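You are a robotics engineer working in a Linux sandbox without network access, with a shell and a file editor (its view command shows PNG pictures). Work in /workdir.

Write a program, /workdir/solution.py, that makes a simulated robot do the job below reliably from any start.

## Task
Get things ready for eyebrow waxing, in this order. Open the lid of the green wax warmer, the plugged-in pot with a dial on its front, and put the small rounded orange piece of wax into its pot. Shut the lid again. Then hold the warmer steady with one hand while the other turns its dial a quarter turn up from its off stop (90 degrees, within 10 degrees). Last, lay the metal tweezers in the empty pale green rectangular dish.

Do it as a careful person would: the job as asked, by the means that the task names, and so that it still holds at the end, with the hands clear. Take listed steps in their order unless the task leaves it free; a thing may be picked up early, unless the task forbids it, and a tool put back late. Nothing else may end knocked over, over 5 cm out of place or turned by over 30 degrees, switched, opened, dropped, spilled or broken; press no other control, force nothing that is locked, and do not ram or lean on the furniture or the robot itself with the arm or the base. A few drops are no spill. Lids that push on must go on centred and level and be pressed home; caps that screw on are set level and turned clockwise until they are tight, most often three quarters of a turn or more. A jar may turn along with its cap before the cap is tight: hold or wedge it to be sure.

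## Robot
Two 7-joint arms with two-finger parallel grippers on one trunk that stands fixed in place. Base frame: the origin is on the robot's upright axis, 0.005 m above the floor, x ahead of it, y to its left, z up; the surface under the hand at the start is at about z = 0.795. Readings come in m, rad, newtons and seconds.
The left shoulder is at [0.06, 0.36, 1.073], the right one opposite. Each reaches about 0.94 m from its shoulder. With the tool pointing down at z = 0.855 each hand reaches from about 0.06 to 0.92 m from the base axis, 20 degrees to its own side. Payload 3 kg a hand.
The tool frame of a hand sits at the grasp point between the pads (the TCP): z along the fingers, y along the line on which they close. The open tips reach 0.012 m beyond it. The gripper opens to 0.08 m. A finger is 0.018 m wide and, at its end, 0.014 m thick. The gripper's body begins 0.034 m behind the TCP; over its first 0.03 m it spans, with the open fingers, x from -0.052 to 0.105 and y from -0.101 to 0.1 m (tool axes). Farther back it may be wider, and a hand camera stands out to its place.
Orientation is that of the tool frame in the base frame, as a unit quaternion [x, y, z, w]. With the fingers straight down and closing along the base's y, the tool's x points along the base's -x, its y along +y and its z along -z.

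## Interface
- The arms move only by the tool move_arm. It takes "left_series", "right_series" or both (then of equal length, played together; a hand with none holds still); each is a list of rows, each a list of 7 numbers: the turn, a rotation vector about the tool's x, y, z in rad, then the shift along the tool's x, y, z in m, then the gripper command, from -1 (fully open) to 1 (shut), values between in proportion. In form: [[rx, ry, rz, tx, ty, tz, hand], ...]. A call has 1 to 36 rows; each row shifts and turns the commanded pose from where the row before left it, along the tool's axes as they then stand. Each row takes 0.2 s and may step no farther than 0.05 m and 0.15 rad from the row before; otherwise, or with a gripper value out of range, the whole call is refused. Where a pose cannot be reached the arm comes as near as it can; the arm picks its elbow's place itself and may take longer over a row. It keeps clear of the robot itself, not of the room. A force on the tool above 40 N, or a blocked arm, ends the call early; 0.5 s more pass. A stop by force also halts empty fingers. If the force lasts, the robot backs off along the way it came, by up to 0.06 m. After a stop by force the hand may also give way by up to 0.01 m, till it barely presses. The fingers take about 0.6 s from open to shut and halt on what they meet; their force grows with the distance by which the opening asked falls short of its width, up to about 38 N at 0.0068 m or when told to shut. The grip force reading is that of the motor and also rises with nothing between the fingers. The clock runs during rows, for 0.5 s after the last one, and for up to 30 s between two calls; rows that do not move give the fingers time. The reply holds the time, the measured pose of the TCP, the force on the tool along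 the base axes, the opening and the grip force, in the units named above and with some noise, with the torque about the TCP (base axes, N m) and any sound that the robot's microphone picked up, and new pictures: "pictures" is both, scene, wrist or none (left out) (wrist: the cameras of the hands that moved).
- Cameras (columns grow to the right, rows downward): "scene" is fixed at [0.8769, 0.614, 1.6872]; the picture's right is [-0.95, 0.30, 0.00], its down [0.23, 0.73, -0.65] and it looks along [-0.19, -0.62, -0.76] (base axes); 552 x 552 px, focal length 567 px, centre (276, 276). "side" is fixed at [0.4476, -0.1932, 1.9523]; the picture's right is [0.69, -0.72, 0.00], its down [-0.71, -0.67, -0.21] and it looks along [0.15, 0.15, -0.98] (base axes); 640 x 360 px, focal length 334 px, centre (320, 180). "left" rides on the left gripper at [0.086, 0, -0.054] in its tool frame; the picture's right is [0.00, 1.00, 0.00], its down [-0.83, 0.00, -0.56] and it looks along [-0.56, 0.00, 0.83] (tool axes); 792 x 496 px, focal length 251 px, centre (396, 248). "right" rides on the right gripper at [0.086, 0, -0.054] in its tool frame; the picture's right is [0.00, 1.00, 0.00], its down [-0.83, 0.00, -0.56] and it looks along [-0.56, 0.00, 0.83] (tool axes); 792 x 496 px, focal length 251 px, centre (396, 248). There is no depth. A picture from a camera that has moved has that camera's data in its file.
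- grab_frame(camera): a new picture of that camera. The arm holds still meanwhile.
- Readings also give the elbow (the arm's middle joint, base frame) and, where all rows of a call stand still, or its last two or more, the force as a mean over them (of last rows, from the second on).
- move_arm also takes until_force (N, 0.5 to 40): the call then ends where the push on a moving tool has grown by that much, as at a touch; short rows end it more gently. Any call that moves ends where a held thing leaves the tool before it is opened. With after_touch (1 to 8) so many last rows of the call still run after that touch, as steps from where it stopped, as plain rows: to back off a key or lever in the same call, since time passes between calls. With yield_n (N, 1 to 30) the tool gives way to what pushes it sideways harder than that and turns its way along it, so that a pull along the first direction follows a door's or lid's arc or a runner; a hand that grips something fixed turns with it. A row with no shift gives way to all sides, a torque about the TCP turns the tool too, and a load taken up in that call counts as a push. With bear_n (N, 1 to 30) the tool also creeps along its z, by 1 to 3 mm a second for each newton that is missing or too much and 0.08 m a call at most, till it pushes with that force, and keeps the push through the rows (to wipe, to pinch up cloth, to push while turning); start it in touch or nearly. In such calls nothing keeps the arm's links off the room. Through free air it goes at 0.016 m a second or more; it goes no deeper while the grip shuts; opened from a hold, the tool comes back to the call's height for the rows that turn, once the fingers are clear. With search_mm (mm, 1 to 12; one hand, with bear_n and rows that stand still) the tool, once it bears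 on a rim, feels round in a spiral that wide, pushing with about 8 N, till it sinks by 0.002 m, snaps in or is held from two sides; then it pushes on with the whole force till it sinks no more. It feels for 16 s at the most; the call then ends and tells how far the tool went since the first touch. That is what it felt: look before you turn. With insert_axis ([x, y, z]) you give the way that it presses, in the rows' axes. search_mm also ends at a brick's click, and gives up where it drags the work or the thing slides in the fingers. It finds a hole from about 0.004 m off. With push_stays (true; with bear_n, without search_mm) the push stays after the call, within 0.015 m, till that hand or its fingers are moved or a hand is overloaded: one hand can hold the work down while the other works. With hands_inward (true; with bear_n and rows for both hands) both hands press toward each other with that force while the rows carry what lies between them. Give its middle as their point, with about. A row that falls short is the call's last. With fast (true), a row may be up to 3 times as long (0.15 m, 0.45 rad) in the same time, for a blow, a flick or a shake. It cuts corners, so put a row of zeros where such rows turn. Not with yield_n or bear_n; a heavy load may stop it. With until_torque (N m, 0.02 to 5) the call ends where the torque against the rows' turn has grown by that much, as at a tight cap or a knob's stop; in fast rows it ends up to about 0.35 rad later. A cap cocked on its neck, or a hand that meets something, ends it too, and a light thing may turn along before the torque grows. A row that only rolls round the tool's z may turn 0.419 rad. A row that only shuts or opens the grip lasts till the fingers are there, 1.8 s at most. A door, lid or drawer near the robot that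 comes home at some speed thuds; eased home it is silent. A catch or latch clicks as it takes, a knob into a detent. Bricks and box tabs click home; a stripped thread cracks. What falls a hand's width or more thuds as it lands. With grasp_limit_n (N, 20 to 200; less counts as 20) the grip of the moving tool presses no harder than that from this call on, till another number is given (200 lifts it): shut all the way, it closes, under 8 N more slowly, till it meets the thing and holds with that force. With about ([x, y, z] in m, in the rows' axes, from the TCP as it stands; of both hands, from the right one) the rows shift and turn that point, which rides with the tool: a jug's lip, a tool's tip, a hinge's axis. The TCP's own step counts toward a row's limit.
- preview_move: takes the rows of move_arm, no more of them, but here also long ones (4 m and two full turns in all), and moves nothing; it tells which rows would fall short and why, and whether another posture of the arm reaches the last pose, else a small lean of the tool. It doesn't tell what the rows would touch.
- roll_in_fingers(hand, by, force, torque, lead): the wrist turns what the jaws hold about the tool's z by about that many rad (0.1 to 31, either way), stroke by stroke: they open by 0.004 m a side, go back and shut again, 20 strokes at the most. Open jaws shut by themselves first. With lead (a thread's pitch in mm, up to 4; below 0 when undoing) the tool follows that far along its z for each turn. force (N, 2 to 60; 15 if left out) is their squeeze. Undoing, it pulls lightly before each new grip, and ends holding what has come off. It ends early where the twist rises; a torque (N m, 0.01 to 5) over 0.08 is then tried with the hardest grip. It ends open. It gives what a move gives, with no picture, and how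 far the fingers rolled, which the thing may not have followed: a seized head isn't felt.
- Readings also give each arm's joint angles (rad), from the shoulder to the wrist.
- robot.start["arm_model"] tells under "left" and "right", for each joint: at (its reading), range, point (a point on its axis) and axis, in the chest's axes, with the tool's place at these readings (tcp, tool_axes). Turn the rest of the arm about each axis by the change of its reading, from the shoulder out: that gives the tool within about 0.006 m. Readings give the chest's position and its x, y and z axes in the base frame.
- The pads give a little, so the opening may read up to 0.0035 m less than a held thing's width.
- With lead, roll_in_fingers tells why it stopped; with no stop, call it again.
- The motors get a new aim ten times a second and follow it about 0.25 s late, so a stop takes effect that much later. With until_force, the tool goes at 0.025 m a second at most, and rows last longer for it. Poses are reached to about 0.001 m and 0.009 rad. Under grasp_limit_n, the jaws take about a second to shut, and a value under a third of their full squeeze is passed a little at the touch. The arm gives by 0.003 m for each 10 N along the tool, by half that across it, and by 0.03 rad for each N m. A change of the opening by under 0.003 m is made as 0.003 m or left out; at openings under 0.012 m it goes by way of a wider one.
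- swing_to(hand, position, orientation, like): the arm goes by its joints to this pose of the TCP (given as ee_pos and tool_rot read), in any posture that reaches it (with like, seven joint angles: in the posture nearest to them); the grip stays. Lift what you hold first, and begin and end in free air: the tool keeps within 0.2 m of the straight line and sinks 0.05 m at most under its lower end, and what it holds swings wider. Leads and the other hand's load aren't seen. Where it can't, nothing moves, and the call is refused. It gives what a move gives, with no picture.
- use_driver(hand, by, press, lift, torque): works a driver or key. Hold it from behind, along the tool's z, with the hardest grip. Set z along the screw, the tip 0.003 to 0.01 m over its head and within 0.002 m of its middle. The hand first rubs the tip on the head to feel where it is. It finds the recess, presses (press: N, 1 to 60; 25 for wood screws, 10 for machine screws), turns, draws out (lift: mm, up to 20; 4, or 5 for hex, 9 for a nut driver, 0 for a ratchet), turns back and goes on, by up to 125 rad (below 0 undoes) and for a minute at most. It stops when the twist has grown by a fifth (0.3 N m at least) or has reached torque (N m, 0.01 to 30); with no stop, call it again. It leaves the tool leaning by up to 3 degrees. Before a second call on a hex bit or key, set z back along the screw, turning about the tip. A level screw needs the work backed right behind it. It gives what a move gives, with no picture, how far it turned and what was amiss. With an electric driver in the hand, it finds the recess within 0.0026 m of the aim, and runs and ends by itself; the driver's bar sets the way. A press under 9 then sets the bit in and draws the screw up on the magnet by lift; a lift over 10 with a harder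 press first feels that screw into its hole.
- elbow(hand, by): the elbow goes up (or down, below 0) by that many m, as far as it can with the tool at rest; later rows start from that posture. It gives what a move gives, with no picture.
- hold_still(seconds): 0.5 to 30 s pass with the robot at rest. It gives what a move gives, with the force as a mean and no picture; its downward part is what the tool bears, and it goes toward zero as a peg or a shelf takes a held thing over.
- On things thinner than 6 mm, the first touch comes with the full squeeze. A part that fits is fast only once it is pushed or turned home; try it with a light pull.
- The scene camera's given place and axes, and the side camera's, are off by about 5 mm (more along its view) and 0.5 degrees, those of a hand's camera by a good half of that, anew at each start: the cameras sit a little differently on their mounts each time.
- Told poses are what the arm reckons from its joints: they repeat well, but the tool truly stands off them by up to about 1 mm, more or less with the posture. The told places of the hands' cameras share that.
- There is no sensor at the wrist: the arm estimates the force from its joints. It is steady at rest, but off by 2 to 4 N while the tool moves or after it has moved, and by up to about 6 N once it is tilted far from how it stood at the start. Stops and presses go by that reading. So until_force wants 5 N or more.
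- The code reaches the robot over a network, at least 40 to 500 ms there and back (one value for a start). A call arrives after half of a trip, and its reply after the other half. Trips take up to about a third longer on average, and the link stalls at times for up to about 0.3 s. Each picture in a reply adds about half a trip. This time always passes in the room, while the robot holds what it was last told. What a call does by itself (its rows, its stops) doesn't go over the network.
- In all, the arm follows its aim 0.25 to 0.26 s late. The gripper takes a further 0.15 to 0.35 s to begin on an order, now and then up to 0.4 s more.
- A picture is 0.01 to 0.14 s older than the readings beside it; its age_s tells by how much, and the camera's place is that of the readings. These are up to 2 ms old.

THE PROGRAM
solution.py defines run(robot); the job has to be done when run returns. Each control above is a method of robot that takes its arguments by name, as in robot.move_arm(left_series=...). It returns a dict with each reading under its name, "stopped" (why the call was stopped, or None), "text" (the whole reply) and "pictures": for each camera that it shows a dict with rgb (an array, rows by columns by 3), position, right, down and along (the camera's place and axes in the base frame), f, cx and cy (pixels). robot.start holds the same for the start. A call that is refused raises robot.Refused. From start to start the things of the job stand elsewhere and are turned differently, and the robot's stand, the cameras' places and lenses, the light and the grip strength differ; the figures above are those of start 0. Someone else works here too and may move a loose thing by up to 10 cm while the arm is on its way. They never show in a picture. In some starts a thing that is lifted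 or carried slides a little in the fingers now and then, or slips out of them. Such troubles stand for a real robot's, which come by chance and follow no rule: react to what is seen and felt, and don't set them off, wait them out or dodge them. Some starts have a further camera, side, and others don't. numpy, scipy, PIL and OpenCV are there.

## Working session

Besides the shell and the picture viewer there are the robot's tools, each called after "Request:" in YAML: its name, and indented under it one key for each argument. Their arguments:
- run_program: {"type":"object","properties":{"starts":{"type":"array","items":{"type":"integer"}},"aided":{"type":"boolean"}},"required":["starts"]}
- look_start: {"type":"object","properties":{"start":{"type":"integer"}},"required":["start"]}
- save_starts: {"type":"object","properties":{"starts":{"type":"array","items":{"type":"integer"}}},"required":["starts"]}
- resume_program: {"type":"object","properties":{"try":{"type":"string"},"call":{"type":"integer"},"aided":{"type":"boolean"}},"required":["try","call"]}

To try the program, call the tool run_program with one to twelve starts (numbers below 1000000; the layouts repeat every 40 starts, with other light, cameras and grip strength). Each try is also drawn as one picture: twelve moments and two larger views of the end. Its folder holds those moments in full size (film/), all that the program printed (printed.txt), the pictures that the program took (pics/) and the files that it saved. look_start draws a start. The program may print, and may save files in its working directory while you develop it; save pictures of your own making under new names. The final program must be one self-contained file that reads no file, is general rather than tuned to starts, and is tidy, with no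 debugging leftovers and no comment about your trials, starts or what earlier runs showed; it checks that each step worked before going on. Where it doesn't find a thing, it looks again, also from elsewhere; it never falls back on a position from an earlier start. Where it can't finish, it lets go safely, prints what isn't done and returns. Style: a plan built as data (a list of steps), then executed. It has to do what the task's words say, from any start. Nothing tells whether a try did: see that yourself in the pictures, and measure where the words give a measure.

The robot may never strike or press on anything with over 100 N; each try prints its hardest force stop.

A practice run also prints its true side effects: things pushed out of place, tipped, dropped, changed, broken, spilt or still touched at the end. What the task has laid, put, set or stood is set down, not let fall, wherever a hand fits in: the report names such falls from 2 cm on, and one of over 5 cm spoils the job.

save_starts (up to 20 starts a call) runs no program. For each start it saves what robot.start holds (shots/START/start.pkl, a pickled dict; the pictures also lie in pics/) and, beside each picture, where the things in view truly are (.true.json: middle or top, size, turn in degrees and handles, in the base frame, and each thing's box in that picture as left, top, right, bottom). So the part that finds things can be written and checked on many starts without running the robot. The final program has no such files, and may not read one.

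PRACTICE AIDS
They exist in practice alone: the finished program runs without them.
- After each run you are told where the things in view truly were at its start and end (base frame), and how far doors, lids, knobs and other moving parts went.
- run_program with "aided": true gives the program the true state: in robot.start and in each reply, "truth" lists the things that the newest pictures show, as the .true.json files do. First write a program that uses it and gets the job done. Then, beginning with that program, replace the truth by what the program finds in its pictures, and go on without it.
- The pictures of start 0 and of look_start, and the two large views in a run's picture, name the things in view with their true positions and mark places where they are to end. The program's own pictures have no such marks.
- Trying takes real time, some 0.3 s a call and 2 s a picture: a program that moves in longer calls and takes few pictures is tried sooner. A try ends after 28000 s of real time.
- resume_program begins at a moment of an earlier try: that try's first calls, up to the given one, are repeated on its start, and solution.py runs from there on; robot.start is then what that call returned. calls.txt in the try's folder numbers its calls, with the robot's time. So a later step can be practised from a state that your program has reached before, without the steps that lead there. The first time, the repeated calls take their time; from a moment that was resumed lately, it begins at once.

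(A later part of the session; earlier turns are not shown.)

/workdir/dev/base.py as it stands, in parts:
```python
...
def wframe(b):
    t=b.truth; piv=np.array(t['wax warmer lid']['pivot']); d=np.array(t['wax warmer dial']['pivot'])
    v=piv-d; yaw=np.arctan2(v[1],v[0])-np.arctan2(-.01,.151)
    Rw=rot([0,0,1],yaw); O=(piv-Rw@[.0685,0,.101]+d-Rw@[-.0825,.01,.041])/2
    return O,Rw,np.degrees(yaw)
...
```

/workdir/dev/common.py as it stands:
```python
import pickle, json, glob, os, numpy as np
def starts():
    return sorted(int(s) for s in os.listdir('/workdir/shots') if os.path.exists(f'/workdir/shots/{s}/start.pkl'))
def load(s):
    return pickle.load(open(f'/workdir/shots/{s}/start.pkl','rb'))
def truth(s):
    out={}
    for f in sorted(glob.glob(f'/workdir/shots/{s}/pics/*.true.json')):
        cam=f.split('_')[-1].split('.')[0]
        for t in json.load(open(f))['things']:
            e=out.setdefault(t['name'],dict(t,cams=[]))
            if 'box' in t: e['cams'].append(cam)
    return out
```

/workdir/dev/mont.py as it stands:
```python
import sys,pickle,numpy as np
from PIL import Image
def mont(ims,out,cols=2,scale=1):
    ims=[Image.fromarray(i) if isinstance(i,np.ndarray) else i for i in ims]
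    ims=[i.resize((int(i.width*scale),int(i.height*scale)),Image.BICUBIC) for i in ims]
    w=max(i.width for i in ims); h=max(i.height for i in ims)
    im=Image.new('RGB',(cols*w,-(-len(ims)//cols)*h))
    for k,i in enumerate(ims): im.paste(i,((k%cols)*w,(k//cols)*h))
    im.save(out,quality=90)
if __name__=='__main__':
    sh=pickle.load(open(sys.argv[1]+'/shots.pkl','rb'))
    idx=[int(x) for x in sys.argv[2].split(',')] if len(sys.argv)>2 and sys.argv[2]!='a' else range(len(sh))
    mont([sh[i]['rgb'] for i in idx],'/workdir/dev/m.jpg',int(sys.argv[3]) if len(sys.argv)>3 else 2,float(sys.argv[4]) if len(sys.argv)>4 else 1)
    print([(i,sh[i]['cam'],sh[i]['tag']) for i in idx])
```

Request:
run_program:
  starts: [3,5,6,16,18,22,32,33]
  aided: true

```text
start 3: the program ran to its end; ended at 39 s after 26 calls; force stops 0; side effects: none; picture: runs/006_start3/film.png
truly, at the start (base frame, m): wax warmer lid middle [0.85, 0.025, 0.915], turned to -0.0 degrees (shut 0.0, open 100.0); wax block middle [0.715, 0.067, 0.815], turned 124.0 degrees; wax warmer middle [0.847, 0.025, 0.855], turned -88.0 degrees; wax warmer dial middle [0.761, 0.032, 0.847], turned to 0.0 degrees (shut 0.0, open 140.0); tweezers middle [0.408, -0.062, 0.809], turned 50.0 degrees; wax dish middle [0.488, -0.362, 0.815], turned -133.0 degrees; hot roller middle [0.641, 0.242, 0.837], turned -88.0 degrees; hot roller middle [0.686, 0.283, 0.837], turned -88.0 degrees; hot roller middle [0.638, 0.322, 0.837], turned -88.0 degrees; roller set lid middle [0.839, 0.315, 0.896], turned to -0.0 degrees (shut 0.0, open 92.0); hot roller middle [0.683, 0.363, 0.837], turned -88.0 degrees; roller set switch middle [0.765, 0.242, 0.827], turned to -11.0 degrees (shut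 -11.0, open 11.0); dabber dish middle [0.631, -0.113, 0.896], slid to -0.0 (shut 0.0, open 0.004); spare toothbrush head middle [0.6, 0.441, 0.844], turned -88.0 degrees; gel pot lid middle [0.635, -0.223, 0.833], turned -88.0 degrees; hot roller set middle [0.84, 0.315, 0.829], turned -88.0 degrees
truly, at the end (base frame, m): wax warmer lid middle [0.85, 0.025, 0.915], turned to -0.0 degrees (shut 0.0, open 100.0); wax block middle [0.715, 0.067, 0.815], turned 124.0 degrees; wax warmer middle [0.847, 0.025, 0.855], turned -88.0 degrees; wax warmer dial middle [0.761, 0.032, 0.847], turned to 0.0 degrees (shut 0.0, open 140.0); tweezers middle [0.408, -0.062, 0.809], turned 50.0 degrees; wax dish middle [0.488, -0.362, 0.815], turned -133.0 degrees; fifth false fingernail middle [0.64, -0.355, 0.826], turned -88.0 degrees; fourth false fingernail middle [0.639, -0.339, 0.826], turned -88.0 degrees; third false fingernail middle [0.639, -0.323, 0.826], turned -88.0 degrees; second false fingernail middle [0.638, -0.307, 0.826], turned -88.0 degrees; first false fingernail middle [0.637, -0.291, 0.826], turned -88.0 degrees; press-on nail stand middle [0.639, -0.323, 0.815], turned -88.0 degrees; gel pot lid middle [0.635, -0.223, 0.833], turned -88.0 degrees; fifth false fingernail middle [0.69, -0.353, 0.826], turned -88.0 degrees; fourth false fingernail middle [0.689, -0.337, 0.826], turned -88.0 degrees; third false fingernail middle [0.689, -0.321, 0.826], turned -88.0 degrees
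truly, parts that move: wax warmer lid turns from 0 (shut) to 100 (open) degrees: -0 at the start, -0 to -0 on the way, -0 at the end; wax warmer dial turns from 0 (shut) to 140 (open) degrees: 0 at the start, 0 to 0 on the way, 0 at the end; roller set lid turns from 0 (shut) to 92 (open) degrees: -0 at the start, -0 to -0 on the way, -0 at the end; roller set switch turns from -11 (shut) to 11 (open) degrees: -11 at the start, -11 to -11 on the way, -11 at the end; dabber dish slides from 0 (shut) to 4 (open) mm: -0 at the start, -0 to -0 on the way, -0 at the end; makeup mirror head turns from 0 (shut) to 40 (open) degrees: 0 at the start, 0 to 0 on the way, 0 at the end; mirror light button slides from 0 (shut) to 2 (open) mm: -0 at the start, -0 to -0 on the way, -0 at the end; nail care drawer slides from 0 (shut) to 425 (open) mm: 0 at the start, 0 to 0 on the way, 0 at the end
left t 14.9 at [0.7494 0.0215 0.9372] err [-0.0001  0.0002 -0.    ] ang 0.004 F [0.1, 0.0, -1.6] T [0.02, -0.17, -0.04] w 0.08 stop None []
left t 17.3 at [0.6508 0.0174 1.1072] err [-0.      0.      0.0012] ang 0.005 F [1.1, 0.5, -0.8] T [0.0, 0.19, 0.11] w 0.08 stop None []
left t 19.6 at [0.7328 0.0652 0.9348] err [ 0.0001  0.0003 -0.0005] ang 0.006 F [-0.2, -0.1, -2.1] T [0.01, 0.06, -0.04] w 0.08 stop None []
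left t 21.4 at [0.7146 0.0676 1.0147] err [-0.0004  0.0006 -0.0003] ang 0.005 F [1.2, 1.3, -0.2] T [-0.27, 0.2, -0.02] w 0.08 stop None []
left t 26.0 at [0.35   0.5003 1.2002] err [0.     0.0003 0.0002] ang 0.005 F [2.0, 0.0, -2.3] T [0.04, 0.13, 0.09] w 0.08 stop None []
right t 30.0 at [ 0.4011 -0.0768  0.9241] err [0.0003 0.0002 0.0002] ang 0.006 F [0.2, 0.0, 1.0] T [-0.01, 0.0, 0.02] w 0.08 stop None []
right t 31.9 at [ 0.4116 -0.0577  0.8493] err [-0.0001 -0.     -0.0006] ang 0.007 F [-1.1, -1.2, 0.2] T [0.17, -0.06, 0.08] w 0.08 stop None []
right t 34.0 at [ 0.4074 -0.0622  1.0089] err [-0.0006 -0.0002 -0.0001] ang 0.002 F [-0.2, 1.1, 1.4] T [-0.03, -0.04, -0.06] w 0.08 stop None []
right t 37.2 at [ 0.4982 -0.343   0.9342] err [-0.0009 -0.0007  0.001 ] ang 0.005 F [0.1, -0.5, 3.0] T [-0.05, 0.07, 0.0] w 0.08 stop None []
right t 39.3 at [ 0.4881 -0.3622  1.0145] err [ 0.0001 -0.0002 -0.0005] ang 0.006 F [0.5, 0.1, 0.4] T [-0.13, -0.03, -0.06] w 0.08 stop None []

start 5: the program ran to its end; ended at 45 s after 27 calls; force stops 0; side effects: none; picture: runs/006_start5/film.png
truly, at the start (base frame, m): wax warmer lid middle [0.862, -0.067, 0.917], turned to 16.1 degrees (shut 0.0, open 100.0); wax block middle [0.494, 0.184, 0.799], turned 126.0 degrees; wax warmer middle [0.854, -0.066, 0.839], turned -96.0 degrees; wax warmer dial middle [0.77, -0.046, 0.831], turned to 0.0 degrees (shut 0.0, open 140.0); tweezers middle [0.622, -0.09, 0.793], turned 169.0 degrees; wax dish middle [0.44, -0.233, 0.799], turned -5.0 degrees; dabber dish middle [0.63, -0.186, 0.88], slid to -0.0 (shut 0.0, open 0.004); polish remover dabber middle [0.63, -0.186, 0.832], turned -96.0 degrees; gel pot lid middle [0.618, -0.295, 0.817], turned -96.0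 degrees; gel polish pot middle [0.618, -0.295, 0.801], turned -96.0 degrees; makeup mirror head middle [0.862, -0.32, 1.022], turned to 0.0 degrees (shut 0.0, open 40.0); first false fingernail middle [0.612, -0.363, 0.81], turned -96.0 degrees; second false fingernail middle [0.61, -0.379, 0.81], turned -96.0 degrees; third false fingernail middle [0.608, -0.395, 0.81], turned -96.0 degrees
truly, at the end (base frame, m): wax warmer lid middle [0.862, -0.067, 0.917], turned to 16.1 degrees (shut 0.0, open 100.0); wax block middle [0.494, 0.184, 0.799], turned 126.0 degrees; wax warmer middle [0.854, -0.066, 0.839], turned -96.0 degrees; wax warmer dial middle [0.77, -0.046, 0.831], turned to 0.0 degrees (shut 0.0, open 140.0); tweezers middle [0.622, -0.09, 0.793], turned 169.0 degrees; wax dish middle [0.44, -0.233, 0.799], turned -5.0 degrees; dabber dish middle [0.63, -0.186, 0.88], slid to -0.0 (shut 0.0, open 0.004); polish remover dabber middle [0.63, -0.186, 0.832], turned -96.0 degrees; gel pot lid middle [0.618, -0.295, 0.817], turned -96.0 degrees; gel polish pot middle [0.618, -0.295, 0.801], turned -96.0 degrees; first false fingernail middle [0.612, -0.363, 0.81], turned -96.0 degrees; second false fingernail middle [0.61, -0.379, 0.81], turned -96.0 degrees; third false fingernail middle [0.608, -0.395, 0.81], turned -96.0 degrees; press-on nail stand middle [0.608, -0.395, 0.799], turned -96.0 degrees; fourth false fingernail middle [0.607, -0.41, 0.81], turned -96.0 degrees; fifth false fingernail middle [0.605, -0.426, 0.81], turned -96.0 degrees
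truly, parts that move: wax warmer lid turns from 0 (shut) to 100 (open) degrees: 16.1 at the start, 16.1 to 16.1 on the way, 16.1 at the end; wax warmer dial turns from 0 (shut) to 140 (open) degrees: 0 at the start, 0 to 0 on the way, 0 at the end; dabber dish slides from 0 (shut) to 4 (open) mm: -0 at the start, -0 to -0 on the way, -0 at the end; makeup mirror head turns from 0 (shut) to 40 (open) degrees: 0 at the start, 0 to 0 on the way, 0 at the end; roller set switch turns from -11 (shut) to 11 (open) degrees: -11 at the start, -11 to -11 on the way, -11 at the end; roller set lid turns from 0 (shut) to 92 (open) degrees: -0 at the start, -0 to -0 on the way, -0 at the end; mirror light button slides from 0 (shut) to 2 (open) mm: -0 at the start, -0 to -0 on the way, -0 at the end; nail care drawer slides from 0 (shut) to 425 (open) mm: 69.3 at the start, 69.3 to 69.3 on the way, 69.3 at the end
right t 13.1 at [ 0.7634 -0.0566  0.9599] err [ 0.0006 -0.0011 -0.001 ] ang 0.008 F [-1.5, -0.6, 0.3] T [-0.16, 0.09, -0.05] w 0.08 stop None []
right t 15.3 at [ 0.6586 -0.0434  1.0906] err [-0.0006  0.0003  0.0006] ang 0.008 F [0.3, -0.4, -0.5] T [-0.02, 0.22, -0.18] w 0.08 stop None []
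right t 20.0 at [ 0.3478 -0.4982  1.1996] err [-0.0022  0.0018 -0.0004] ang 0.007 F [-0.5, -1.0, 0.1] T [0.12, 0.07, -0.06] w 0.08 stop None []
left t 23.4 at [0.5026 0.2006 0.9215] err [-0.001   0.     -0.0001] ang 0.004 F [-1.4, -0.6, 0.3] T [0.2, -0.19, 0.19] w 0.08 stop None []
left t 25.2 at [0.4898 0.1835 0.8379] err [-0.0001 -0.     -0.0004] ang 0.007 F [-1.6, 0.2, -0.1] T [0.18, -0.22, 0.21] w 0.08 stop None []
left t 28.2 at [0.4954 0.1843 0.9988] err [ 0.0014  0.0003 -0.0002] ang 0.006 F [-1.2, 0.6, -1.2] T [0.03, -0.16, 0.07] w 0.08 stop None []
left t 32.0 at [0.3485 0.4981 1.2006] err [-0.0015 -0.0019  0.0006] ang 0.009 F [-0.4, 0.0, -0.2] T [0.18, -0.16, 0.17] w 0.08 stop None []
right t 36.4 at [ 0.604  -0.1018  0.9101] err [-0.0007 -0.0004 -0.001 ] ang 0.006 F [0.7, -0.7, 1.4] T [0.06, 0.18, 0.0] w 0.08 stop None []
right t 39.0 at [ 0.622  -0.0902  0.9922] err [ 0.     -0.0002 -0.0008] ang 0.002 F [-1.4, -0.5, 1.5] T [0.05, -0.23, 0.0] w 0.08 stop None []
right t 42.2 at [ 0.4514 -0.2459  0.9239] err [-0.0009  0.0004 -0.0001] ang 0.004 F [-0.4, -1.0, 0.7] T [0.08, 0.09, -0.07] w 0.08 stop None []
right t 44.6 at [ 0.44   -0.2337  0.9989] err [ 0.     -0.0007 -0.0001] ang 0.003 F [-0.9, -1.1, 0.0] T [0.04, -0.18, -0.13] w 0.08 stop None []

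start 6: the program ran to its end; ended at 45 s after 29 calls; force stops 0; side effects: none; picture: runs/006_start6/film.png
truly, at the start (base frame, m): wax warmer lid middle [0.79, -0.129, 0.92], turned to 11.0 degrees (shut 0.0, open 100.0); wax block middle [0.349, 0.134, 0.807], turned -154.0 degrees; wax warmer middle [0.785, -0.128, 0.847], turned -96.0 degrees; wax warmer dial middle [0.701, -0.109, 0.839], turned to 0.0 degrees (shut 0.0, open 140.0); tweezers middle [0.333, 0.042, 0.801], turned -140.0 degrees; wax dish middle [0.318, -0.473, 0.807], turned -94.0 degrees; makeup mirror head middle [0.782, -0.369, 1.03], turned to 0.0 degrees (shut 0.0, open 40.0); dabber dish middle [0.55, -0.233, 0.888], slid to -0.0 (shut 0.0, open 0.004); roller set lid middle [0.819, 0.16, 0.888], turned to -0.0 degrees (shut 0.0, open 92.0); hot roller middle [0.612, 0.116, 0.829], turned -96.0 degrees; hot roller middle [0.663, 0.151, 0.829], turned -96.0 degrees; hot roller middle [0.621, 0.196, 0.829], turned -96.0 degrees; roller set switch middle [0.735, 0.099, 0.819], turned to -11.0 degrees (shut -11.0, open 11.0); gel pot lid middle [0.538, -0.342, 0.825], turned -96.0 degrees; polish remover dabber middle [0.55, -0.233, 0.84], turned -96.0 degrees; hot roller middle [0.672, 0.23, 0.829], turned -96.0 degrees
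truly, at the end (base frame, m): wax warmer lid middle [0.79, -0.129, 0.92], turned to 11.0 degrees (shut 0.0, open 100.0); wax block middle [0.349, 0.134, 0.807], turned -154.0 degrees; wax warmer middle [0.785, -0.128, 0.847], turned -96.0 degrees; wax warmer dial middle [0.701, -0.109, 0.839], turned to 0.0 degrees (shut 0.0, open 140.0); tweezers middle [0.333, 0.042, 0.801], turned -140.0 degrees; wax dish middle [0.318, -0.473, 0.807], turned -94.0 degrees; fifth false fingernail middle [0.523, -0.473, 0.818], turned -96.0 degrees; fourth false fingernail middle [0.525, -0.458, 0.818], turned -96.0 degrees; third false fingernail middle [0.527, -0.442, 0.818], turned -96.0 degrees; second false fingernail middle [0.529, -0.426, 0.818], turned -96.0 degrees; first false fingernail middle [0.531, -0.41, 0.818], turned -96.0 degrees; press-on nail stand middle [0.527, -0.442, 0.807], turned -96.0 degrees; gel pot lid middle [0.538, -0.342, 0.825], turned -96.0 degrees; fifth false fingernail middle [0.573, -0.479, 0.818], turned -96.0 degrees; fourth false fingernail middle [0.575, -0.463, 0.818], turned -96.0 degrees; third false fingernail middle [0.577, -0.447, 0.818], turned -96.0 degrees
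truly, parts that move: wax warmer lid turns from 0 (shut) to 100 (open) degrees: 11 at the start, 11 to 11 on the way, 11 at the end; wax warmer dial turns from 0 (shut) to 140 (open) degrees: 0 at the start, 0 to 0 on the way, 0 at the end; makeup mirror head turns from 0 (shut) to 40 (open) degrees: 0 at the start, 0 to 0 on the way, 0 at the end; dabber dish slides from 0 (shut) to 4 (open) mm: -0 at the start, -0 to -0 on the way, -0 at the end; roller set lid turns from 0 (shut) to 92 (open) degrees: -0 at the start, -0 to -0 on the way, -0 at the end; roller set switch turns from -11 (shut) to 11 (open) degrees: -11 at the start, -11 to -11 on the way, -11 at the end; mirror light button slides from 0 (shut) to 2 (open) mm: -0 at the start, -0 to -0 on the way, -0 at the end; nail care drawer slides from 0 (shut) to 425 (open) mm: 0 at the start, 0 to 0 on the way, 0 at the end
right t 13.6 at [ 0.6896 -0.1186  0.9569] err [-0.0003 -0.0004  0.0004] ang 0.004 F [0.3, 1.6, -2.5] T [-0.38, -0.04, 0.14] w 0.0801 stop None []
right t 15.7 at [ 0.588  -0.1063  1.0984] err [-0.0011  0.0011  0.0004] ang 0.009 F [2.2, 0.3, -2.0] T [-0.26, 0.26, 0.1] w 0.0801 stop None []
right t 20.0 at [ 0.3493 -0.4975  1.2003] err [-0.0007  0.0025  0.0003] ang 0.008 F [2.6, 1.7, -2.8] T [-0.25, 0.27, -0.07] w 0.0801 stop None []
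left t 23.6 at [0.3326 0.1526 0.9236] err [ 0.001   0.0001 -0.0003] ang 0.009 F [0.1, -0.4, 0.9] T [0.16, 0.01, 0.06] w 0.0801 stop None []
left t 25.3 at [0.3454 0.1347 0.8485] err [ 0.0003 -0.0007  0.0002] ang 0.004 F [-0.9, 0.1, -0.8] T [0.28, 0.04, 0.04] w 0.0801 stop None []
left t 27.3 at [0.3486 0.1345 1.0071] err [-0.0004  0.0005  0.0001] ang 0.006 F [0.5, -0.5, -1.3] T [0.25, 0.17, 0.05] w 0.0801 stop None []
left t 29.4 at [0.3331 0.0318 0.9217] err [-0.0002 -0.0001 -0.0003] ang 0.01 F [0.3, -1.0, 0.4] T [0.27, 0.29, 0.03] w 0.0801 stop None []
left t 32.2 at [0.3368 0.0411 0.8405] err [ 0.0002  0.     -0.0005] ang 0.007 F [-0.3, 0.0, 2.2] T [0.19, 0.02, -0.01] w 0.0801 stop None []
left t 35.1 at [0.3332 0.0412 1.0015] err [ 0.0002 -0.0008  0.0005] ang 0.004 F [0.0, -1.1, -1.0] T [0.42, 0.2, 0.07] w 0.0801 stop None []
left t 39.1 at [0.3502 0.5008 1.1976] err [ 0.0002  0.0008 -0.0024] ang 0.01 F [-0.2, -1.2, -0.3] T [0.38, 0.02, -0.18] w 0.0801 stop None []
right t 42.2 at [ 0.2992 -0.4777  0.932 ] err [-0.0006  0.0004  0.0003] ang 0.006 F [2.0, 1.4, -0.7] T [-0.13, 0.25, 0.05] w 0.0801 stop None []
right t 45.1 at [ 0.317  -0.4734  1.0066] err [-0.001  -0.0004 -0.0004] ang 0.006 F [0.6, 0.4, -3.3] T [-0.06, 0.04, -0.16] w 0.0801 stop None []

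start 16: the program ran to its end; ended at 34 s after 26 calls; force stops 0; side effects: none; picture: runs/006_start16/film.png
truly, at the start (base frame, m): wax warmer lid middle [0.832, 0.071, 0.926], turned to 18.9 degrees (shut 0.0, open 100.0); wax block middle [0.572, 0.197, 0.804], turned -75.0 degrees; wax warmer middle [0.823, 0.07, 0.844], turned -88.0 degrees; wax warmer dial middle [0.737, 0.077, 0.836], turned to 0.0 degrees (shut 0.0, open 140.0); tweezers middle [0.445, 0.127, 0.798], turned 118.0 degrees; wax dish middle [0.479, -0.077, 0.804], turned 138.0 degrees; makeup mirror head middle [0.856, -0.169, 1.027], turned to 0.0 degrees (shut 0.0, open 40.0); dabber dish middle [0.607, -0.068, 0.885], slid to -0.0 (shut 0.0, open 0.004); nail polish bottle middle [0.952, -0.196, 1.362], turned -84.0 degrees; nail polish bottle middle [0.96, -0.244, 1.362], turned -92.0 degrees; nail polish bottle middle [0.962, -0.291, 1.362], turned -90.0 degrees; polish remover dabber middle [0.607, -0.068, 0.837], turned -88.0 degrees; nail polish bottle middle [0.962, -0.338, 1.362], turned -86.0 degrees; gel pot lid middle [0.611, -0.178, 0.822], turned -88.0 degrees; first false fingernail middle [0.614, -0.246, 0.815], turned -88.0 degrees; gel polish pot middle [0.611, -0.178, 0.806], turned -88.0 degrees
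truly, at the end (base frame, m): wax warmer lid middle [0.832, 0.071, 0.926], turned to 18.9 degrees (shut 0.0, open 100.0); wax block middle [0.572, 0.197, 0.804], turned -75.0 degrees; wax warmer middle [0.823, 0.07, 0.844], turned -88.0 degrees; wax warmer dial middle [0.737, 0.077, 0.836], turned to 0.0 degrees (shut 0.0, open 140.0); tweezers middle [0.445, 0.127, 0.798], turned 118.0 degrees; wax dish middle [0.479, -0.077, 0.804], turned 138.0 degrees; dabber dish middle [0.607, -0.068, 0.885], slid to -0.0 (shut 0.0, open 0.004); polish remover dabber middle [0.607, -0.068, 0.837], turned -88.0 degrees; gel pot lid middle [0.611, -0.178, 0.822], turned -88.0 degrees; gel polish pot middle [0.611, -0.178, 0.806], turned -88.0 degrees; nail gel brush middle [0.67, -0.136, 0.8], turned 7.0 degrees; first false fingernail middle [0.614, -0.246, 0.815], turned -88.0 degrees; second false fingernail middle [0.615, -0.262, 0.815], turned -88.0 degrees; third false fingernail middle [0.615, -0.278, 0.815], turned -88.0 degrees; first false fingernail middle [0.664, -0.244, 0.815], turned -88.0 degrees; press-on nail stand middle [0.615, -0.278, 0.804], turned -88.0 degrees
truly, parts that move: wax warmer lid turns from 0 (shut) to 100 (open) degrees: 18.9 at the start, 18.9 to 18.9 on the way, 18.9 at the end; wax warmer dial turns from 0 (shut) to 140 (open) degrees: 0 at the start, 0 to 0 on the way, 0 at the end; makeup mirror head turns from 0 (shut) to 40 (open) degrees: 0 at the start, 0 to 0 on the way, 0 at the end; dabber dish slides from 0 (shut) to 4 (open) mm: -0 at the start, -0 to -0 on the way, -0 at the end; fan timer dial turns from 0 (shut) to 270 (open) degrees: 0 at the start, 0 to 0 on the way, 0 at the end; roller set switch turns from -11 (shut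) to 11 (open) degrees: -11 at the start, -11 to -11 on the way, -11 at the end; mirror light button slides from 0 (shut) to 2 (open) mm: -0 at the start, -0 to -0 on the way, -0 at the end; roller set lid turns from 0 (shut) to 92 (open) degrees: -0 at the start, -0 to -0 on the way, -0 at the end
left t 11.8 at [0.733  0.067  0.9737] err [-0.0002  0.0004  0.0012] ang 0.007 F [-0.2, 1.2, -0.3] T [-0.04, 0.33, -0.32] w 0.08 stop None []
left t 13.6 at [0.6266 0.0626 1.0936] err [-0.0002  0.0002 -0.0014] ang 0.003 F [1.6, 0.8, -0.4] T [0.09, 0.39, 0.08] w 0.08 stop None []
left t 16.2 at [0.5667 0.2045 0.9272] err [ 0.0006 -0.0007  0.0006] ang 0.004 F [0.4, 0.7, -0.3] T [-0.06, 0.08, -0.06] w 0.08 stop None []
left t 17.8 at [0.571  0.197  1.0036] err [-0.001   0.     -0.0004] ang 0.004 F [-0.5, 1.9, -0.4] T [-0.17, 0.1, -0.01] w 0.08 stop None []
left t 19.9 at [0.4633 0.1151 0.9237] err [ 0.0009 -0.001   0.0005] ang 0.007 F [-0.3, 0.3, 0.1] T [0.03, 0.05, -0.03] w 0.08 stop None []
left t 21.8 at [0.4486 0.1288 0.8385] err [-0.0002 -0.0002  0.0004] ang 0.003 F [1.4, 1.2, -0.9] T [0.03, 0.41, -0.18] w 0.08 stop None []
left t 23.5 at [0.4455 0.1276 0.9974] err [ 0.0005  0.0006 -0.0006] ang 0.003 F [-0.1, 0.4, -1.3] T [-0.02, 0.07, -0.16] w 0.08 stop None []
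left t 27.1 at [0.3505 0.5    1.2007] err [0.0005 0.     0.0007] ang 0.004 F [0.2, 1.2, 0.1] T [-0.1, 0.1, -0.12] w 0.08 stop None []
right t 31.7 at [ 0.4921 -0.0572  0.9321] err [-0.0013  0.0007  0.0026] ang 0.006 F [-1.5, -0.1, -0.4] T [0.0, -0.14, 0.13] w 0.08 stop None []
right t 33.9 at [ 0.479  -0.0761  1.0035] err [ 0.      0.0009 -0.0005] ang 0.009 F [-1.3, -0.1, -0.5] T [0.1, -0.14, 0.06] w 0.08 stop None []

start 18: the program ran to its end; ended at 31 s after 26 calls; force stops 0; side effects: none; picture: runs/006_start18/film.png
truly, at the start (base frame, m): wax warmer lid middle [0.845, 0.082, 0.925], turned to 17.0 degrees (shut 0.0, open 100.0); wax block middle [0.686, 0.207, 0.806], turned -64.0 degrees; wax warmer middle [0.837, 0.081, 0.846], turned -84.0 degrees; wax warmer dial middle [0.751, 0.083, 0.838], turned to 0.0 degrees (shut 0.0, open 140.0); tweezers middle [0.352, 0.257, 0.8], turned -28.0 degrees; wax dish middle [0.497, -0.376, 0.806], turned -131.0 degrees; makeup mirror head middle [0.884, -0.156, 1.029], turned to 0.0 degrees (shut 0.0, open 40.0); dabber dish middle [0.629, -0.07, 0.887], slid to -0.0 (shut 0.0, open 0.004); nail polish bottle middle [0.981, -0.178, 1.364], turned -81.0 degrees; polish remover dabber middle [0.629, -0.07, 0.838], turned -84.0 degrees; nail polish bottle middle [0.992, -0.225, 1.364], turned -88.0 degrees; gel pot lid middle [0.64, -0.179, 0.824], turned -84.0 degrees; nail polish bottle middle [0.997, -0.272, 1.364], turned -87.0 degrees; gel polish pot middle [0.64, -0.179, 0.808], turned -84.0 degrees; first false fingernail middle [0.647, -0.247, 0.817], turned -84.0 degrees; first false fingernail middle [0.696, -0.242, 0.817], turned -84.0 degrees
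truly, at the end (base frame, m): wax warmer lid middle [0.845, 0.082, 0.925], turned to 17.0 degrees (shut 0.0, open 100.0); wax block middle [0.686, 0.207, 0.806], turned -64.0 degrees; wax warmer middle [0.837, 0.081, 0.846], turned -84.0 degrees; wax warmer dial middle [0.751, 0.083, 0.838], turned to 0.0 degrees (shut 0.0, open 140.0); tweezers middle [0.352, 0.257, 0.8], turned -28.0 degrees; wax dish middle [0.497, -0.376, 0.806], turned -131.0 degrees; fifth false fingernail middle [0.653, -0.311, 0.817], turned -84.0 degrees; fourth false fingernail middle [0.651, -0.295, 0.817], turned -84.0 degrees; third false fingernail middle [0.65, -0.279, 0.817], turned -84.0 degrees; second false fingernail middle [0.648, -0.263, 0.817], turned -84.0 degrees; press-on nail stand middle [0.65, -0.279, 0.806], turned -84.0 degrees; first false fingernail middle [0.647, -0.247, 0.817], turned -84.0 degrees; fifth false fingernail middle [0.702, -0.306, 0.817], turned -84.0 degrees; fourth false fingernail middle [0.701, -0.29, 0.817], turned -84.0 degrees; third false fingernail middle [0.699, -0.274, 0.817], turned -84.0 degrees; second false fingernail middle [0.698, -0.258, 0.817], turned -84.0 degrees
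truly, parts that move: wax warmer lid turns from 0 (shut) to 100 (open) degrees: 17 at the start, 17 to 17 on the way, 17 at the end; wax warmer dial turns from 0 (shut) to 140 (open) degrees: 0 at the start, 0 to 0 on the way, 0 at the end; makeup mirror head turns from 0 (shut) to 40 (open) degrees: 0 at the start, 0 to 0 on the way, 0 at the end; dabber dish slides from 0 (shut) to 4 (open) mm: -0 at the start, -0 to -0 on the way, -0 at the end; roller set switch turns from -11 (shut) to 11 (open) degrees: -11 at the start, -11 to -11 on the way, -11 at the end; mirror light button slides from 0 (shut) to 2 (open) mm: -0 at the start, -0 to -0 on the way, -0 at the end; roller set lid turns from 0 (shut) to 92 (open) degrees: -0 at the start, -0 to -0 on the way, -0 at the end; nail care drawer slides from 0 (shut) to 425 (open) mm: 0 at the start, 0 to 0 on the way, 0 at the end
left t 9.4 at [0.7466 0.0719 0.9707] err [0.0002 0.0001 0.0007] ang 0.009 F [-0.3, 1.4, -0.8] T [-0.1, 0.03, -0.04] w 0.08 stop None []
left t 11.2 at [0.6409 0.0617 1.0963] err [-0.001   0.0003 -0.0007] ang 0.01 F [0.7, -0.3, 0.3] T [-0.05, 0.05, 0.18] w 0.08 stop None []
left t 14.1 at [0.666  0.2171 0.928 ] err [-0.0002  0.0009  0.0001] ang 0.007 F [0.0, -0.1, 0.9] T [0.0, -0.13, 0.08] w 0.08 stop None []
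left t 16.1 at [0.6866 0.2074 1.0068] err [0.0006 0.0004 0.0008] ang 0.005 F [-0.8, 0.2, -0.8] T [-0.1, -0.18, -0.02] w 0.08 stop None []
left t 19.1 at [0.3532 0.241  0.9175] err [-0.0009 -0.0008 -0.0006] ang 0.005 F [0.2, -1.1, 1.7] T [0.12, 0.0, 0.11] w 0.08 stop None []
left t 20.9 at [0.349  0.255  0.8414] err [-0.      0.0005  0.0003] ang 0.003 F [0.2, -0.5, -1.1] T [0.02, 0.11, -0.06] w 0.08 stop None []
left t 22.6 at [0.3525 0.2569 0.9996] err [ 0.0005 -0.0001 -0.0004] ang 0.006 F [0.6, -0.5, -0.9] T [0.0, -0.01, -0.02] w 0.08 stop None []
left t 25.6 at [0.3512 0.5001 1.2011] err [0.0012 0.0001 0.0011] ang 0.005 F [-0.5, -1.2, 0.7] T [0.05, -0.04, -0.05] w 0.08 stop None []
right t 28.6 at [ 0.5002 -0.3844  0.9299] err [ 0.0009 -0.0009  0.001 ] ang 0.005 F [-0.5, -0.3, 2.7] T [0.14, -0.01, 0.0] w 0.08 stop None []
right t 30.5 at [ 0.4966 -0.3753  1.0057] err [-0.0004  0.0007 -0.0003] ang 0.006 F [-1.7, 0.6, 0.3] T [0.03, -0.24, -0.07] w 0.08 stop None []

start 22: the program ran to its end; ended at 41 s after 27 calls; force stops 0; side effects: none; picture: runs/006_start22/film.png
truly, at the start (base frame, m): wax warmer lid middle [0.832, -0.063, 0.911], turned to -0.0 degrees (shut 0.0, open 100.0); wax block middle [0.455, 0.211, 0.812], turned 28.0 degrees; wax warmer middle [0.83, -0.063, 0.852], turned -93.0 degrees; wax warmer dial middle [0.744, -0.049, 0.844], turned to 0.0 degrees (shut 0.0, open 140.0); tweezers middle [0.632, 0.001, 0.806], turned 141.0 degrees; wax dish middle [0.369, -0.084, 0.812], turned 162.0 degrees; dabber dish middle [0.602, -0.182, 0.893], slid to -0.0 (shut 0.0, open 0.004); makeup mirror head middle [0.841, -0.304, 1.035], turned to 0.0 degrees (shut 0.0, open 40.0); hot roller middle [0.643, 0.171, 0.834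], turned -93.0 degrees; polish remover dabber middle [0.602, -0.182, 0.844], turned -93.0 degrees; hot roller middle [0.647, 0.251, 0.834], turned -93.0 degrees; gel pot lid middle [0.596, -0.291, 0.83], turned -93.0 degrees
truly, at the end (base frame, m): wax warmer lid middle [0.832, -0.063, 0.911], turned to -0.0 degrees (shut 0.0, open 100.0); wax block middle [0.455, 0.211, 0.812], turned 28.0 degrees; wax warmer middle [0.83, -0.063, 0.852], turned -93.0 degrees; wax warmer dial middle [0.744, -0.049, 0.844], turned to 0.0 degrees (shut 0.0, open 140.0); tweezers middle [0.632, 0.001, 0.806], turned 141.0 degrees; wax dish middle [0.369, -0.084, 0.812], turned 162.0 degrees; dabber dish middle [0.602, -0.182, 0.893], slid to -0.0 (shut 0.0, open 0.004); polish remover dabber middle [0.602, -0.182, 0.844], turned -93.0 degrees; nail polish bottle middle [0.328, -0.05, 0.671], turned -92.0 degrees; gel pot lid middle [0.596, -0.291, 0.83], turned -93.0 degrees; nail polish bottle middle [0.323, -0.137, 0.671], turned -90.0 degrees; nail polish bottle middle [0.33, -0.005, 0.671], turned -93.0 degrees; gel polish pot middle [0.596, -0.291, 0.814], turned -93.0 degrees; nail polish bottle middle [0.321, -0.182, 0.671], turned -95.0 degrees; nail polish bottle middle [0.332, 0.04, 0.671], turned -90.0 degrees; nail care drawer middle [0.484, 0.01, 0.661], slid to 0.0591 (shut 0.0, open 0.425)
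truly, parts that move: wax warmer lid turns from 0 (shut) to 100 (open) degrees: -0 at the start, -0 to -0 on the way, -0 at the end; wax warmer dial turns from 0 (shut) to 140 (open) degrees: 0 at the start, 0 to 0 on the way, 0 at the end; dabber dish slides from 0 (shut) to 4 (open) mm: -0 at the start, -0 to -0 on the way, -0 at the end; makeup mirror head turns from 0 (shut) to 40 (open) degrees: 0 at the start, 0 to 0 on the way, 0 at the end; roller set switch turns from -11 (shut) to 11 (open) degrees: -11 at the start, -11 to -11 on the way, -11 at the end; mirror light button slides from 0 (shut) to 2 (open) mm: -0 at the start, -0 to -0 on the way, -0 at the end; nail care drawer slides from 0 (shut) to 425 (open) mm: 59.1 at the start, 59.1 to 59.1 on the way, 59.1 at the end; roller set lid turns from 0 (shut) to 92 (open) degrees: -0 at the start, -0 to -0 on the way, -0 at the end
right t 11.5 at [ 0.7321 -0.0587  0.934 ] err [ 0.0005 -0.0006 -0.0002] ang 0.002 F [0.7, -0.3, -2.4] T [0.11, -0.25, 0.07] w 0.0801 stop None []
right t 14.1 at [ 0.6327 -0.0537  1.1034] err [-0.0003 -0.0002  0.0004] ang 0.009 F [3.0, -1.6, -0.9] T [0.1, 0.3, 0.01] w 0.0801 stop None []
right t 18.1 at [ 0.3477 -0.4987  1.2003] err [-0.0023  0.0013  0.0003] ang 0.003 F [1.4, -1.0, -3.4] T [-0.01, 0.14, -0.14] w 0.0801 stop None []
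left t 21.2 at [0.4583 0.1994 0.9276] err [-0.0005  0.0007 -0.0001] ang 0.006 F [-0.4, 0.2, 0.4] T [-0.2, -0.09, -0.06] w 0.0801 stop None []
left t 23.4 at [0.4527 0.2151 0.8513] err [ 0.0001 -0.0003 -0.0002] ang 0.009 F [-0.9, -0.6, -0.2] T [-0.07, -0.22, 0.01] w 0.0801 stop None []
left t 25.5 at [0.4538 0.2119 1.0121] err [-0.0012  0.0009  0.0001] ang 0.011 F [1.0, -0.6, -1.2] T [-0.17, 0.06, -0.15] w 0.0801 stop None []
left t 28.3 at [ 0.6305 -0.012   0.9188] err [ 0.0008 -0.     -0.0015] ang 0.007 F [-1.7, 1.6, 0.7] T [-0.4, -0.19, -0.09] w 0.0801 stop None []
left t 30.1 at [0.6321 0.0015 1.0057] err [ 0.0001  0.0005 -0.0003] ang 0.006 F [-0.2, 0.7, -2.2] T [-0.21, -0.04, -0.02] w 0.0801 stop None []
left t 35.5 at [0.3539 0.502  1.1979] err [ 0.0039  0.002  -0.0021] ang 0.009 F [-1.6, 0.1, 0.1] T [-0.23, -0.36, -0.05] w 0.0801 stop None []
right t 39.4 at [ 0.3792 -0.0966  0.927 ] err [0.0018 0.0009 0.0007] ang 0.006 F [2.2, 0.9, -0.3] T [-0.07, 0.17, 0.04] w 0.0801 stop None []
right t 41.2 at [ 0.3688 -0.0844  1.012 ] err [-0.0002 -0.0004  0.    ] ang 0.006 F [-0.5, -2.8, -1.3] T [0.27, -0.1, -0.02] w 0.0801 stop None []

start 32: the program ran to its end; ended at 25 s after 25 calls; force stops 0; side effects: none; picture: runs/006_start32/film.png
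truly, at the start (base frame, m): wax warmer lid middle [0.859, -0.105, 0.92], turned to 12.9 degrees (shut 0.0, open 100.0); wax block middle [0.667, -0.093, 0.805], turned 68.0 degrees; wax warmer middle [0.852, -0.105, 0.845], turned -96.0 degrees; wax warmer dial middle [0.768, -0.086, 0.837], turned to 0.0 degrees (shut 0.0, open 140.0); tweezers middle [0.362, -0.129, 0.799], turned 20.0 degrees; wax dish middle [0.487, -0.17, 0.805], turned -27.0 degrees; dabber dish middle [0.619, -0.211, 0.886], slid to -0.0 (shut 0.0, open 0.004); hot roller middle [0.687, 0.218, 0.827], turned -96.0 degrees; hot roller middle [0.679, 0.139, 0.827], turned -96.0 degrees; hot roller middle [0.729, 0.174, 0.827], turned -96.0 degrees; spare toothbrush head middle [0.667, 0.342, 0.834], turned -96.0 degrees; hot roller middle [0.738, 0.253, 0.827], turned -96.0 degrees; spare toothbrush head middle [0.67, 0.372, 0.834], turned -96.0 degrees; makeup mirror head middle [0.851, -0.346, 1.028], turned to 0.0 degrees (shut 0.0, open 40.0); roller set lid middle [0.885, 0.183, 0.887], turned to -0.0 degrees (shut 0.0, open 92.0); gel pot lid middle [0.607, -0.32, 0.823], turned -96.0 degrees
truly, at the end (base frame, m): wax warmer lid middle [0.859, -0.105, 0.92], turned to 12.9 degrees (shut 0.0, open 100.0); wax block middle [0.667, -0.093, 0.805], turned 68.0 degrees; wax warmer middle [0.852, -0.105, 0.845], turned -96.0 degrees; wax warmer dial middle [0.768, -0.086, 0.837], turned to 0.0 degrees (shut 0.0, open 140.0); tweezers middle [0.362, -0.129, 0.799], turned 20.0 degrees; wax dish middle [0.487, -0.17, 0.805], turned -27.0 degrees; dabber dish middle [0.619, -0.211, 0.886], slid to -0.0 (shut 0.0, open 0.004); polish remover dabber middle [0.619, -0.211, 0.838], turned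 -96.0 degrees; gel pot lid middle [0.607, -0.32, 0.823], turned -96.0 degrees; gel polish pot middle [0.607, -0.32, 0.807], turned -96.0 degrees; nail gel brush middle [0.671, -0.287, 0.801], turned -1.0 degrees; first false fingernail middle [0.6, -0.388, 0.816], turned -96.0 degrees; second false fingernail middle [0.598, -0.404, 0.816], turned -96.0 degrees; third false fingernail middle [0.597, -0.42, 0.816], turned -96.0 degrees; first false fingernail middle [0.65, -0.393, 0.816], turned -96.0 degrees; press-on nail stand middle [0.597, -0.42, 0.805], turned -96.0 degrees
truly, parts that move: wax warmer lid turns from 0 (shut) to 100 (open) degrees: 12.9 at the start, 12.9 to 12.9 on the way, 12.9 at the end; wax warmer dial turns from 0 (shut) to 140 (open) degrees: 0 at the start, 0 to 0 on the way, 0 at the end; dabber dish slides from 0 (shut) to 4 (open) mm: -0 at the start, -0 to -0 on the way, -0 at the end; makeup mirror head turns from 0 (shut) to 40 (open) degrees: 0 at the start, 0 to 0 on the way, 0 at the end; roller set lid turns from 0 (shut) to 92 (open) degrees: -0 at the start, -0 to -0 on the way, -0 at the end; roller set switch turns from -11 (shut) to 11 (open) degrees: -11 at the start, -11 to -11 on the way, -11 at the end; mirror light button slides from 0 (shut) to 2 (open) mm: -0 at the start, -0 to -0 on the way, -0 at the end; nail care drawer slides from 0 (shut) to 425 (open) mm: 0 at the start, 0 to 0 on the way, 0 at the end
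right t 9.5 at [ 0.7591 -0.0958  0.9592] err [ 0.0003 -0.0004  0.    ] ang 0.006 F [-1.5, -0.7, -1.3] T [0.19, -0.31, 0.18] w 0.0799 stop None []
right t 11.3 at [ 0.6561 -0.0849  1.0959] err [-0.0009  0.0003 -0.0001] ang 0.005 F [-0.9, -1.7, -0.5] T [0.25, -0.07, -0.03] w 0.0799 stop None []
right t 13.6 at [ 0.6617 -0.0873  0.9251] err [ 0.0008 -0.0004 -0.0001] ang 0.007 F [0.4, -1.3, 0.8] T [0.28, 0.04, 0.2] w 0.0799 stop None []
right t 15.4 at [ 0.6662 -0.0925  1.0053] err [-0.0008  0.0005  0.0003] ang 0.009 F [-0.7, -2.3, -1.4] T [0.27, 0.01, -0.21] w 0.0799 stop None []
right t 18.2 at [ 0.3807 -0.137   0.9216] err [-0.0003 -0.0005  0.0008] ang 0.006 F [-0.1, -0.8, 0.6] T [0.09, -0.09, 0.17] w 0.0799 stop None []
right t 19.8 at [ 0.3598 -0.1339  0.8389] err [ 0.0003 -0.0004 -0.0004] ang 0.003 F [-1.2, -0.7, 0.4] T [0.13, -0.09, 0.17] w 0.0799 stop None []
right t 21.9 at [ 0.3617 -0.1292  1.0002] err [-0.0003 -0.0002  0.0012] ang 0.007 F [-0.4, -0.7, 0.3] T [0.1, 0.01, -0.25] w 0.0799 stop None []
right t 23.9 at [ 0.4887 -0.1489  0.9248] err [ 0.0001  0.0011 -0.001 ] ang 0.005 F [-0.8, -1.1, 1.0] T [0.24, -0.17, 0.04] w 0.0799 stop None []
right t 25.3 at [ 0.4872 -0.1705  1.0055] err [ 0.0002 -0.0005  0.0005] ang 0.0 F [0.0, -0.1, -1.4] T [0.06, 0.02, 0.0] w 0.0799 stop None []

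start 33: the program ran to its end; ended at 30 s after 24 calls; force stops 0; side effects: none; picture: runs/006_start33/film.png
truly, at the start (base frame, m): wax warmer lid middle [0.852, 0.139, 0.905], turned to -0.0 degrees (shut 0.0, open 100.0); wax block middle [0.576, 0.227, 0.806], turned -85.0 degrees; wax warmer middle [0.849, 0.138, 0.846], turned -65.0 degrees; wax warmer dial middle [0.767, 0.11, 0.838], turned to 0.0 degrees (shut 0.0, open 140.0); tweezers middle [0.533, 0.133, 0.8], turned 142.0 degrees; wax dish middle [0.445, -0.256, 0.806], turned 14.0 degrees; dabber dish middle [0.617, -0.013, 0.887], slid to -0.0 (shut 0.0, open 0.004); gel pot lid middle [0.621, -0.123, 0.823], turned -88.0 degrees; polish remover dabber middle [0.617, -0.013, 0.838], turned -88.0 degrees; makeup mirror head middle [0.866, -0.113, 1.029], turned to 0.0 degrees (shut 0.0, open 40.0); first false fingernail middle [0.624, -0.191, 0.816], turned -88.0 degrees; second false fingernail middle [0.625, -0.207, 0.816], turned -88.0 degrees; gel polish pot middle [0.621, -0.123, 0.808], turned -88.0 degrees; third false fingernail middle [0.625, -0.223, 0.816], turned -88.0 degrees; fourth false fingernail middle [0.626, -0.239, 0.816], turned -88.0 degrees; fifth false fingernail middle [0.627, -0.255, 0.816], turned -88.0 degrees
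truly, at the end (base frame, m): wax warmer lid middle [0.852, 0.139, 0.905], turned to -0.0 degrees (shut 0.0, open 100.0); wax block middle [0.576, 0.227, 0.806], turned -85.0 degrees; wax warmer middle [0.849, 0.138, 0.846], turned -65.0 degrees; wax warmer dial middle [0.767, 0.11, 0.838], turned to 0.0 degrees (shut 0.0, open 140.0); tweezers middle [0.533, 0.133, 0.8], turned 142.0 degrees; wax dish middle [0.445, -0.256, 0.806], turned 14.0 degrees; fifth false fingernail middle [0.627, -0.255, 0.816], turned -88.0 degrees; fourth false fingernail middle [0.626, -0.239, 0.816], turned -88.0 degrees; third false fingernail middle [0.625, -0.223, 0.816], turned -88.0 degrees; second false fingernail middle [0.625, -0.207, 0.816], turned -88.0 degrees; first false fingernail middle [0.624, -0.191, 0.816], turned -88.0 degrees; press-on nail stand middle [0.625, -0.223, 0.806], turned -88.0 degrees; gel pot lid middle [0.621, -0.123, 0.823], turned -88.0 degrees; gel polish pot middle [0.621, -0.123, 0.808], turned -88.0 degrees; fifth false fingernail middle [0.677, -0.253, 0.816], turned -88.0 degrees; fourth false fingernail middle [0.676, -0.237, 0.816], turned -88.0 degrees
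truly, parts that move: wax warmer lid turns from 0 (shut) to 100 (open) degrees: -0 at the start, -0 to -0 on the way, -0 at the end; wax warmer dial turns from 0 (shut) to 140 (open) degrees: 0 at the start, 0 to 0 on the way, 0 at the end; dabber dish slides from 0 (shut) to 4 (open) mm: -0 at the start, -0 to -0 on the way, -0 at the end; makeup mirror head turns from 0 (shut) to 40 (open) degrees: 0 at the start, 0 to 0 on the way, 0 at the end; mirror light button slides from 0 (shut) to 2 (open) mm: -0 at the start, -0 to -0 on the way, -0 at the end; roller set switch turns from -11 (shut) to 11 (open) degrees: -11 at the start, -11 to -11 on the way, -11 at the end; roller set lid turns from 0 (shut) to 92 (open) degrees: -0 at the start, -0 to -0 on the way, -0 at the end
left t 10.5 at [0.76   0.097  0.9272] err [-0.0003  0.001  -0.001 ] ang 0.006 F [0.6, 2.0, 2.2] T [-0.1, 0.16, -0.14] w 0.0801 stop None []
left t 12.8 at [0.6704 0.0527 1.0966] err [-0.0004 -0.0014 -0.0004] ang 0.008 F [0.3, 1.2, -1.4] T [-0.11, -0.04, 0.05] w 0.0801 stop None []
left t 15.6 at [0.5701 0.2105 0.9308] err [ 0.0003  0.0001 -0.0007] ang 0.006 F [-0.7, 1.3, 0.0] T [-0.06, -0.08, 0.02] w 0.0801 stop None []
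left t 17.5 at [0.5764 0.2275 1.0071] err [0.0004 0.0005 0.0011] ang 0.007 F [-1.0, 1.4, -0.3] T [-0.1, -0.2, -0.09] w 0.0801 stop None []
left t 19.5 at [0.5419 0.1438 0.9228] err [ 0.0003 -0.0006 -0.0006] ang 0.007 F [-0.3, 0.0, 1.5] T [0.05, -0.02, 0.11] w 0.0801 stop None []
left t 21.0 at [0.5329 0.1331 1.    ] err [-0.0001  0.0001  0.    ] ang 0.006 F [-1.9, 0.9, -0.6] T [-0.05, -0.15, -0.07] w 0.0801 stop None []
left t 24.7 at [0.35   0.4997 1.1999] err [ 0.     -0.0003 -0.0001] ang 0.004 F [0.7, 1.6, 0.0] T [-0.13, 0.04, 0.07] w 0.0801 stop None []
right t 28.2 at [ 0.4266 -0.2626  0.9244] err [0.0004 0.0001 0.0003] ang 0.007 F [1.1, -0.9, 1.1] T [0.09, 0.23, 0.13] w 0.0801 stop None []
right t 30.2 at [ 0.445  -0.2555  1.0064] err [0.     0.0005 0.0004] ang 0.008 F [1.1, -1.8, 0.3] T [0.16, 0.19, 0.03] w 0.0801 stop None []
```

```bash
cd /workdir/dev
cat >> common.py <<'E'
def shots(pat='/workdir/runs/006_start*'):
    return {int(d.split('start')[-1]):pickle.load(open(d+'/shots.pkl','rb')) for d in sorted(glob.glob(pat))}
class _B: pass
def wtrue(t):
    from base import wframe
    b=_B(); b.truth=t; return wframe(b)
E
python - <<'E'
from common import *
from mont import mont
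S=shots(); ims=[]
def get(s,tag,cam=None): return [p for p in S[s] if p['tag']==tag and cam in(None,p['cam'])][0]['rgb']
mont([get(16,'s0','left'),get(32,'s2','right'),get(3,'tw0'),get(3,'tw1'),get(6,'tw1'),get(18,'tw1'),get(16,'dish0'),get(22,'dish0'),get(32,'wax0'),get(5,'wax1'),get(16,'w0'),get(5,'w1')],'m.jpg',3,.8)
E
```

```text
(no output)
```

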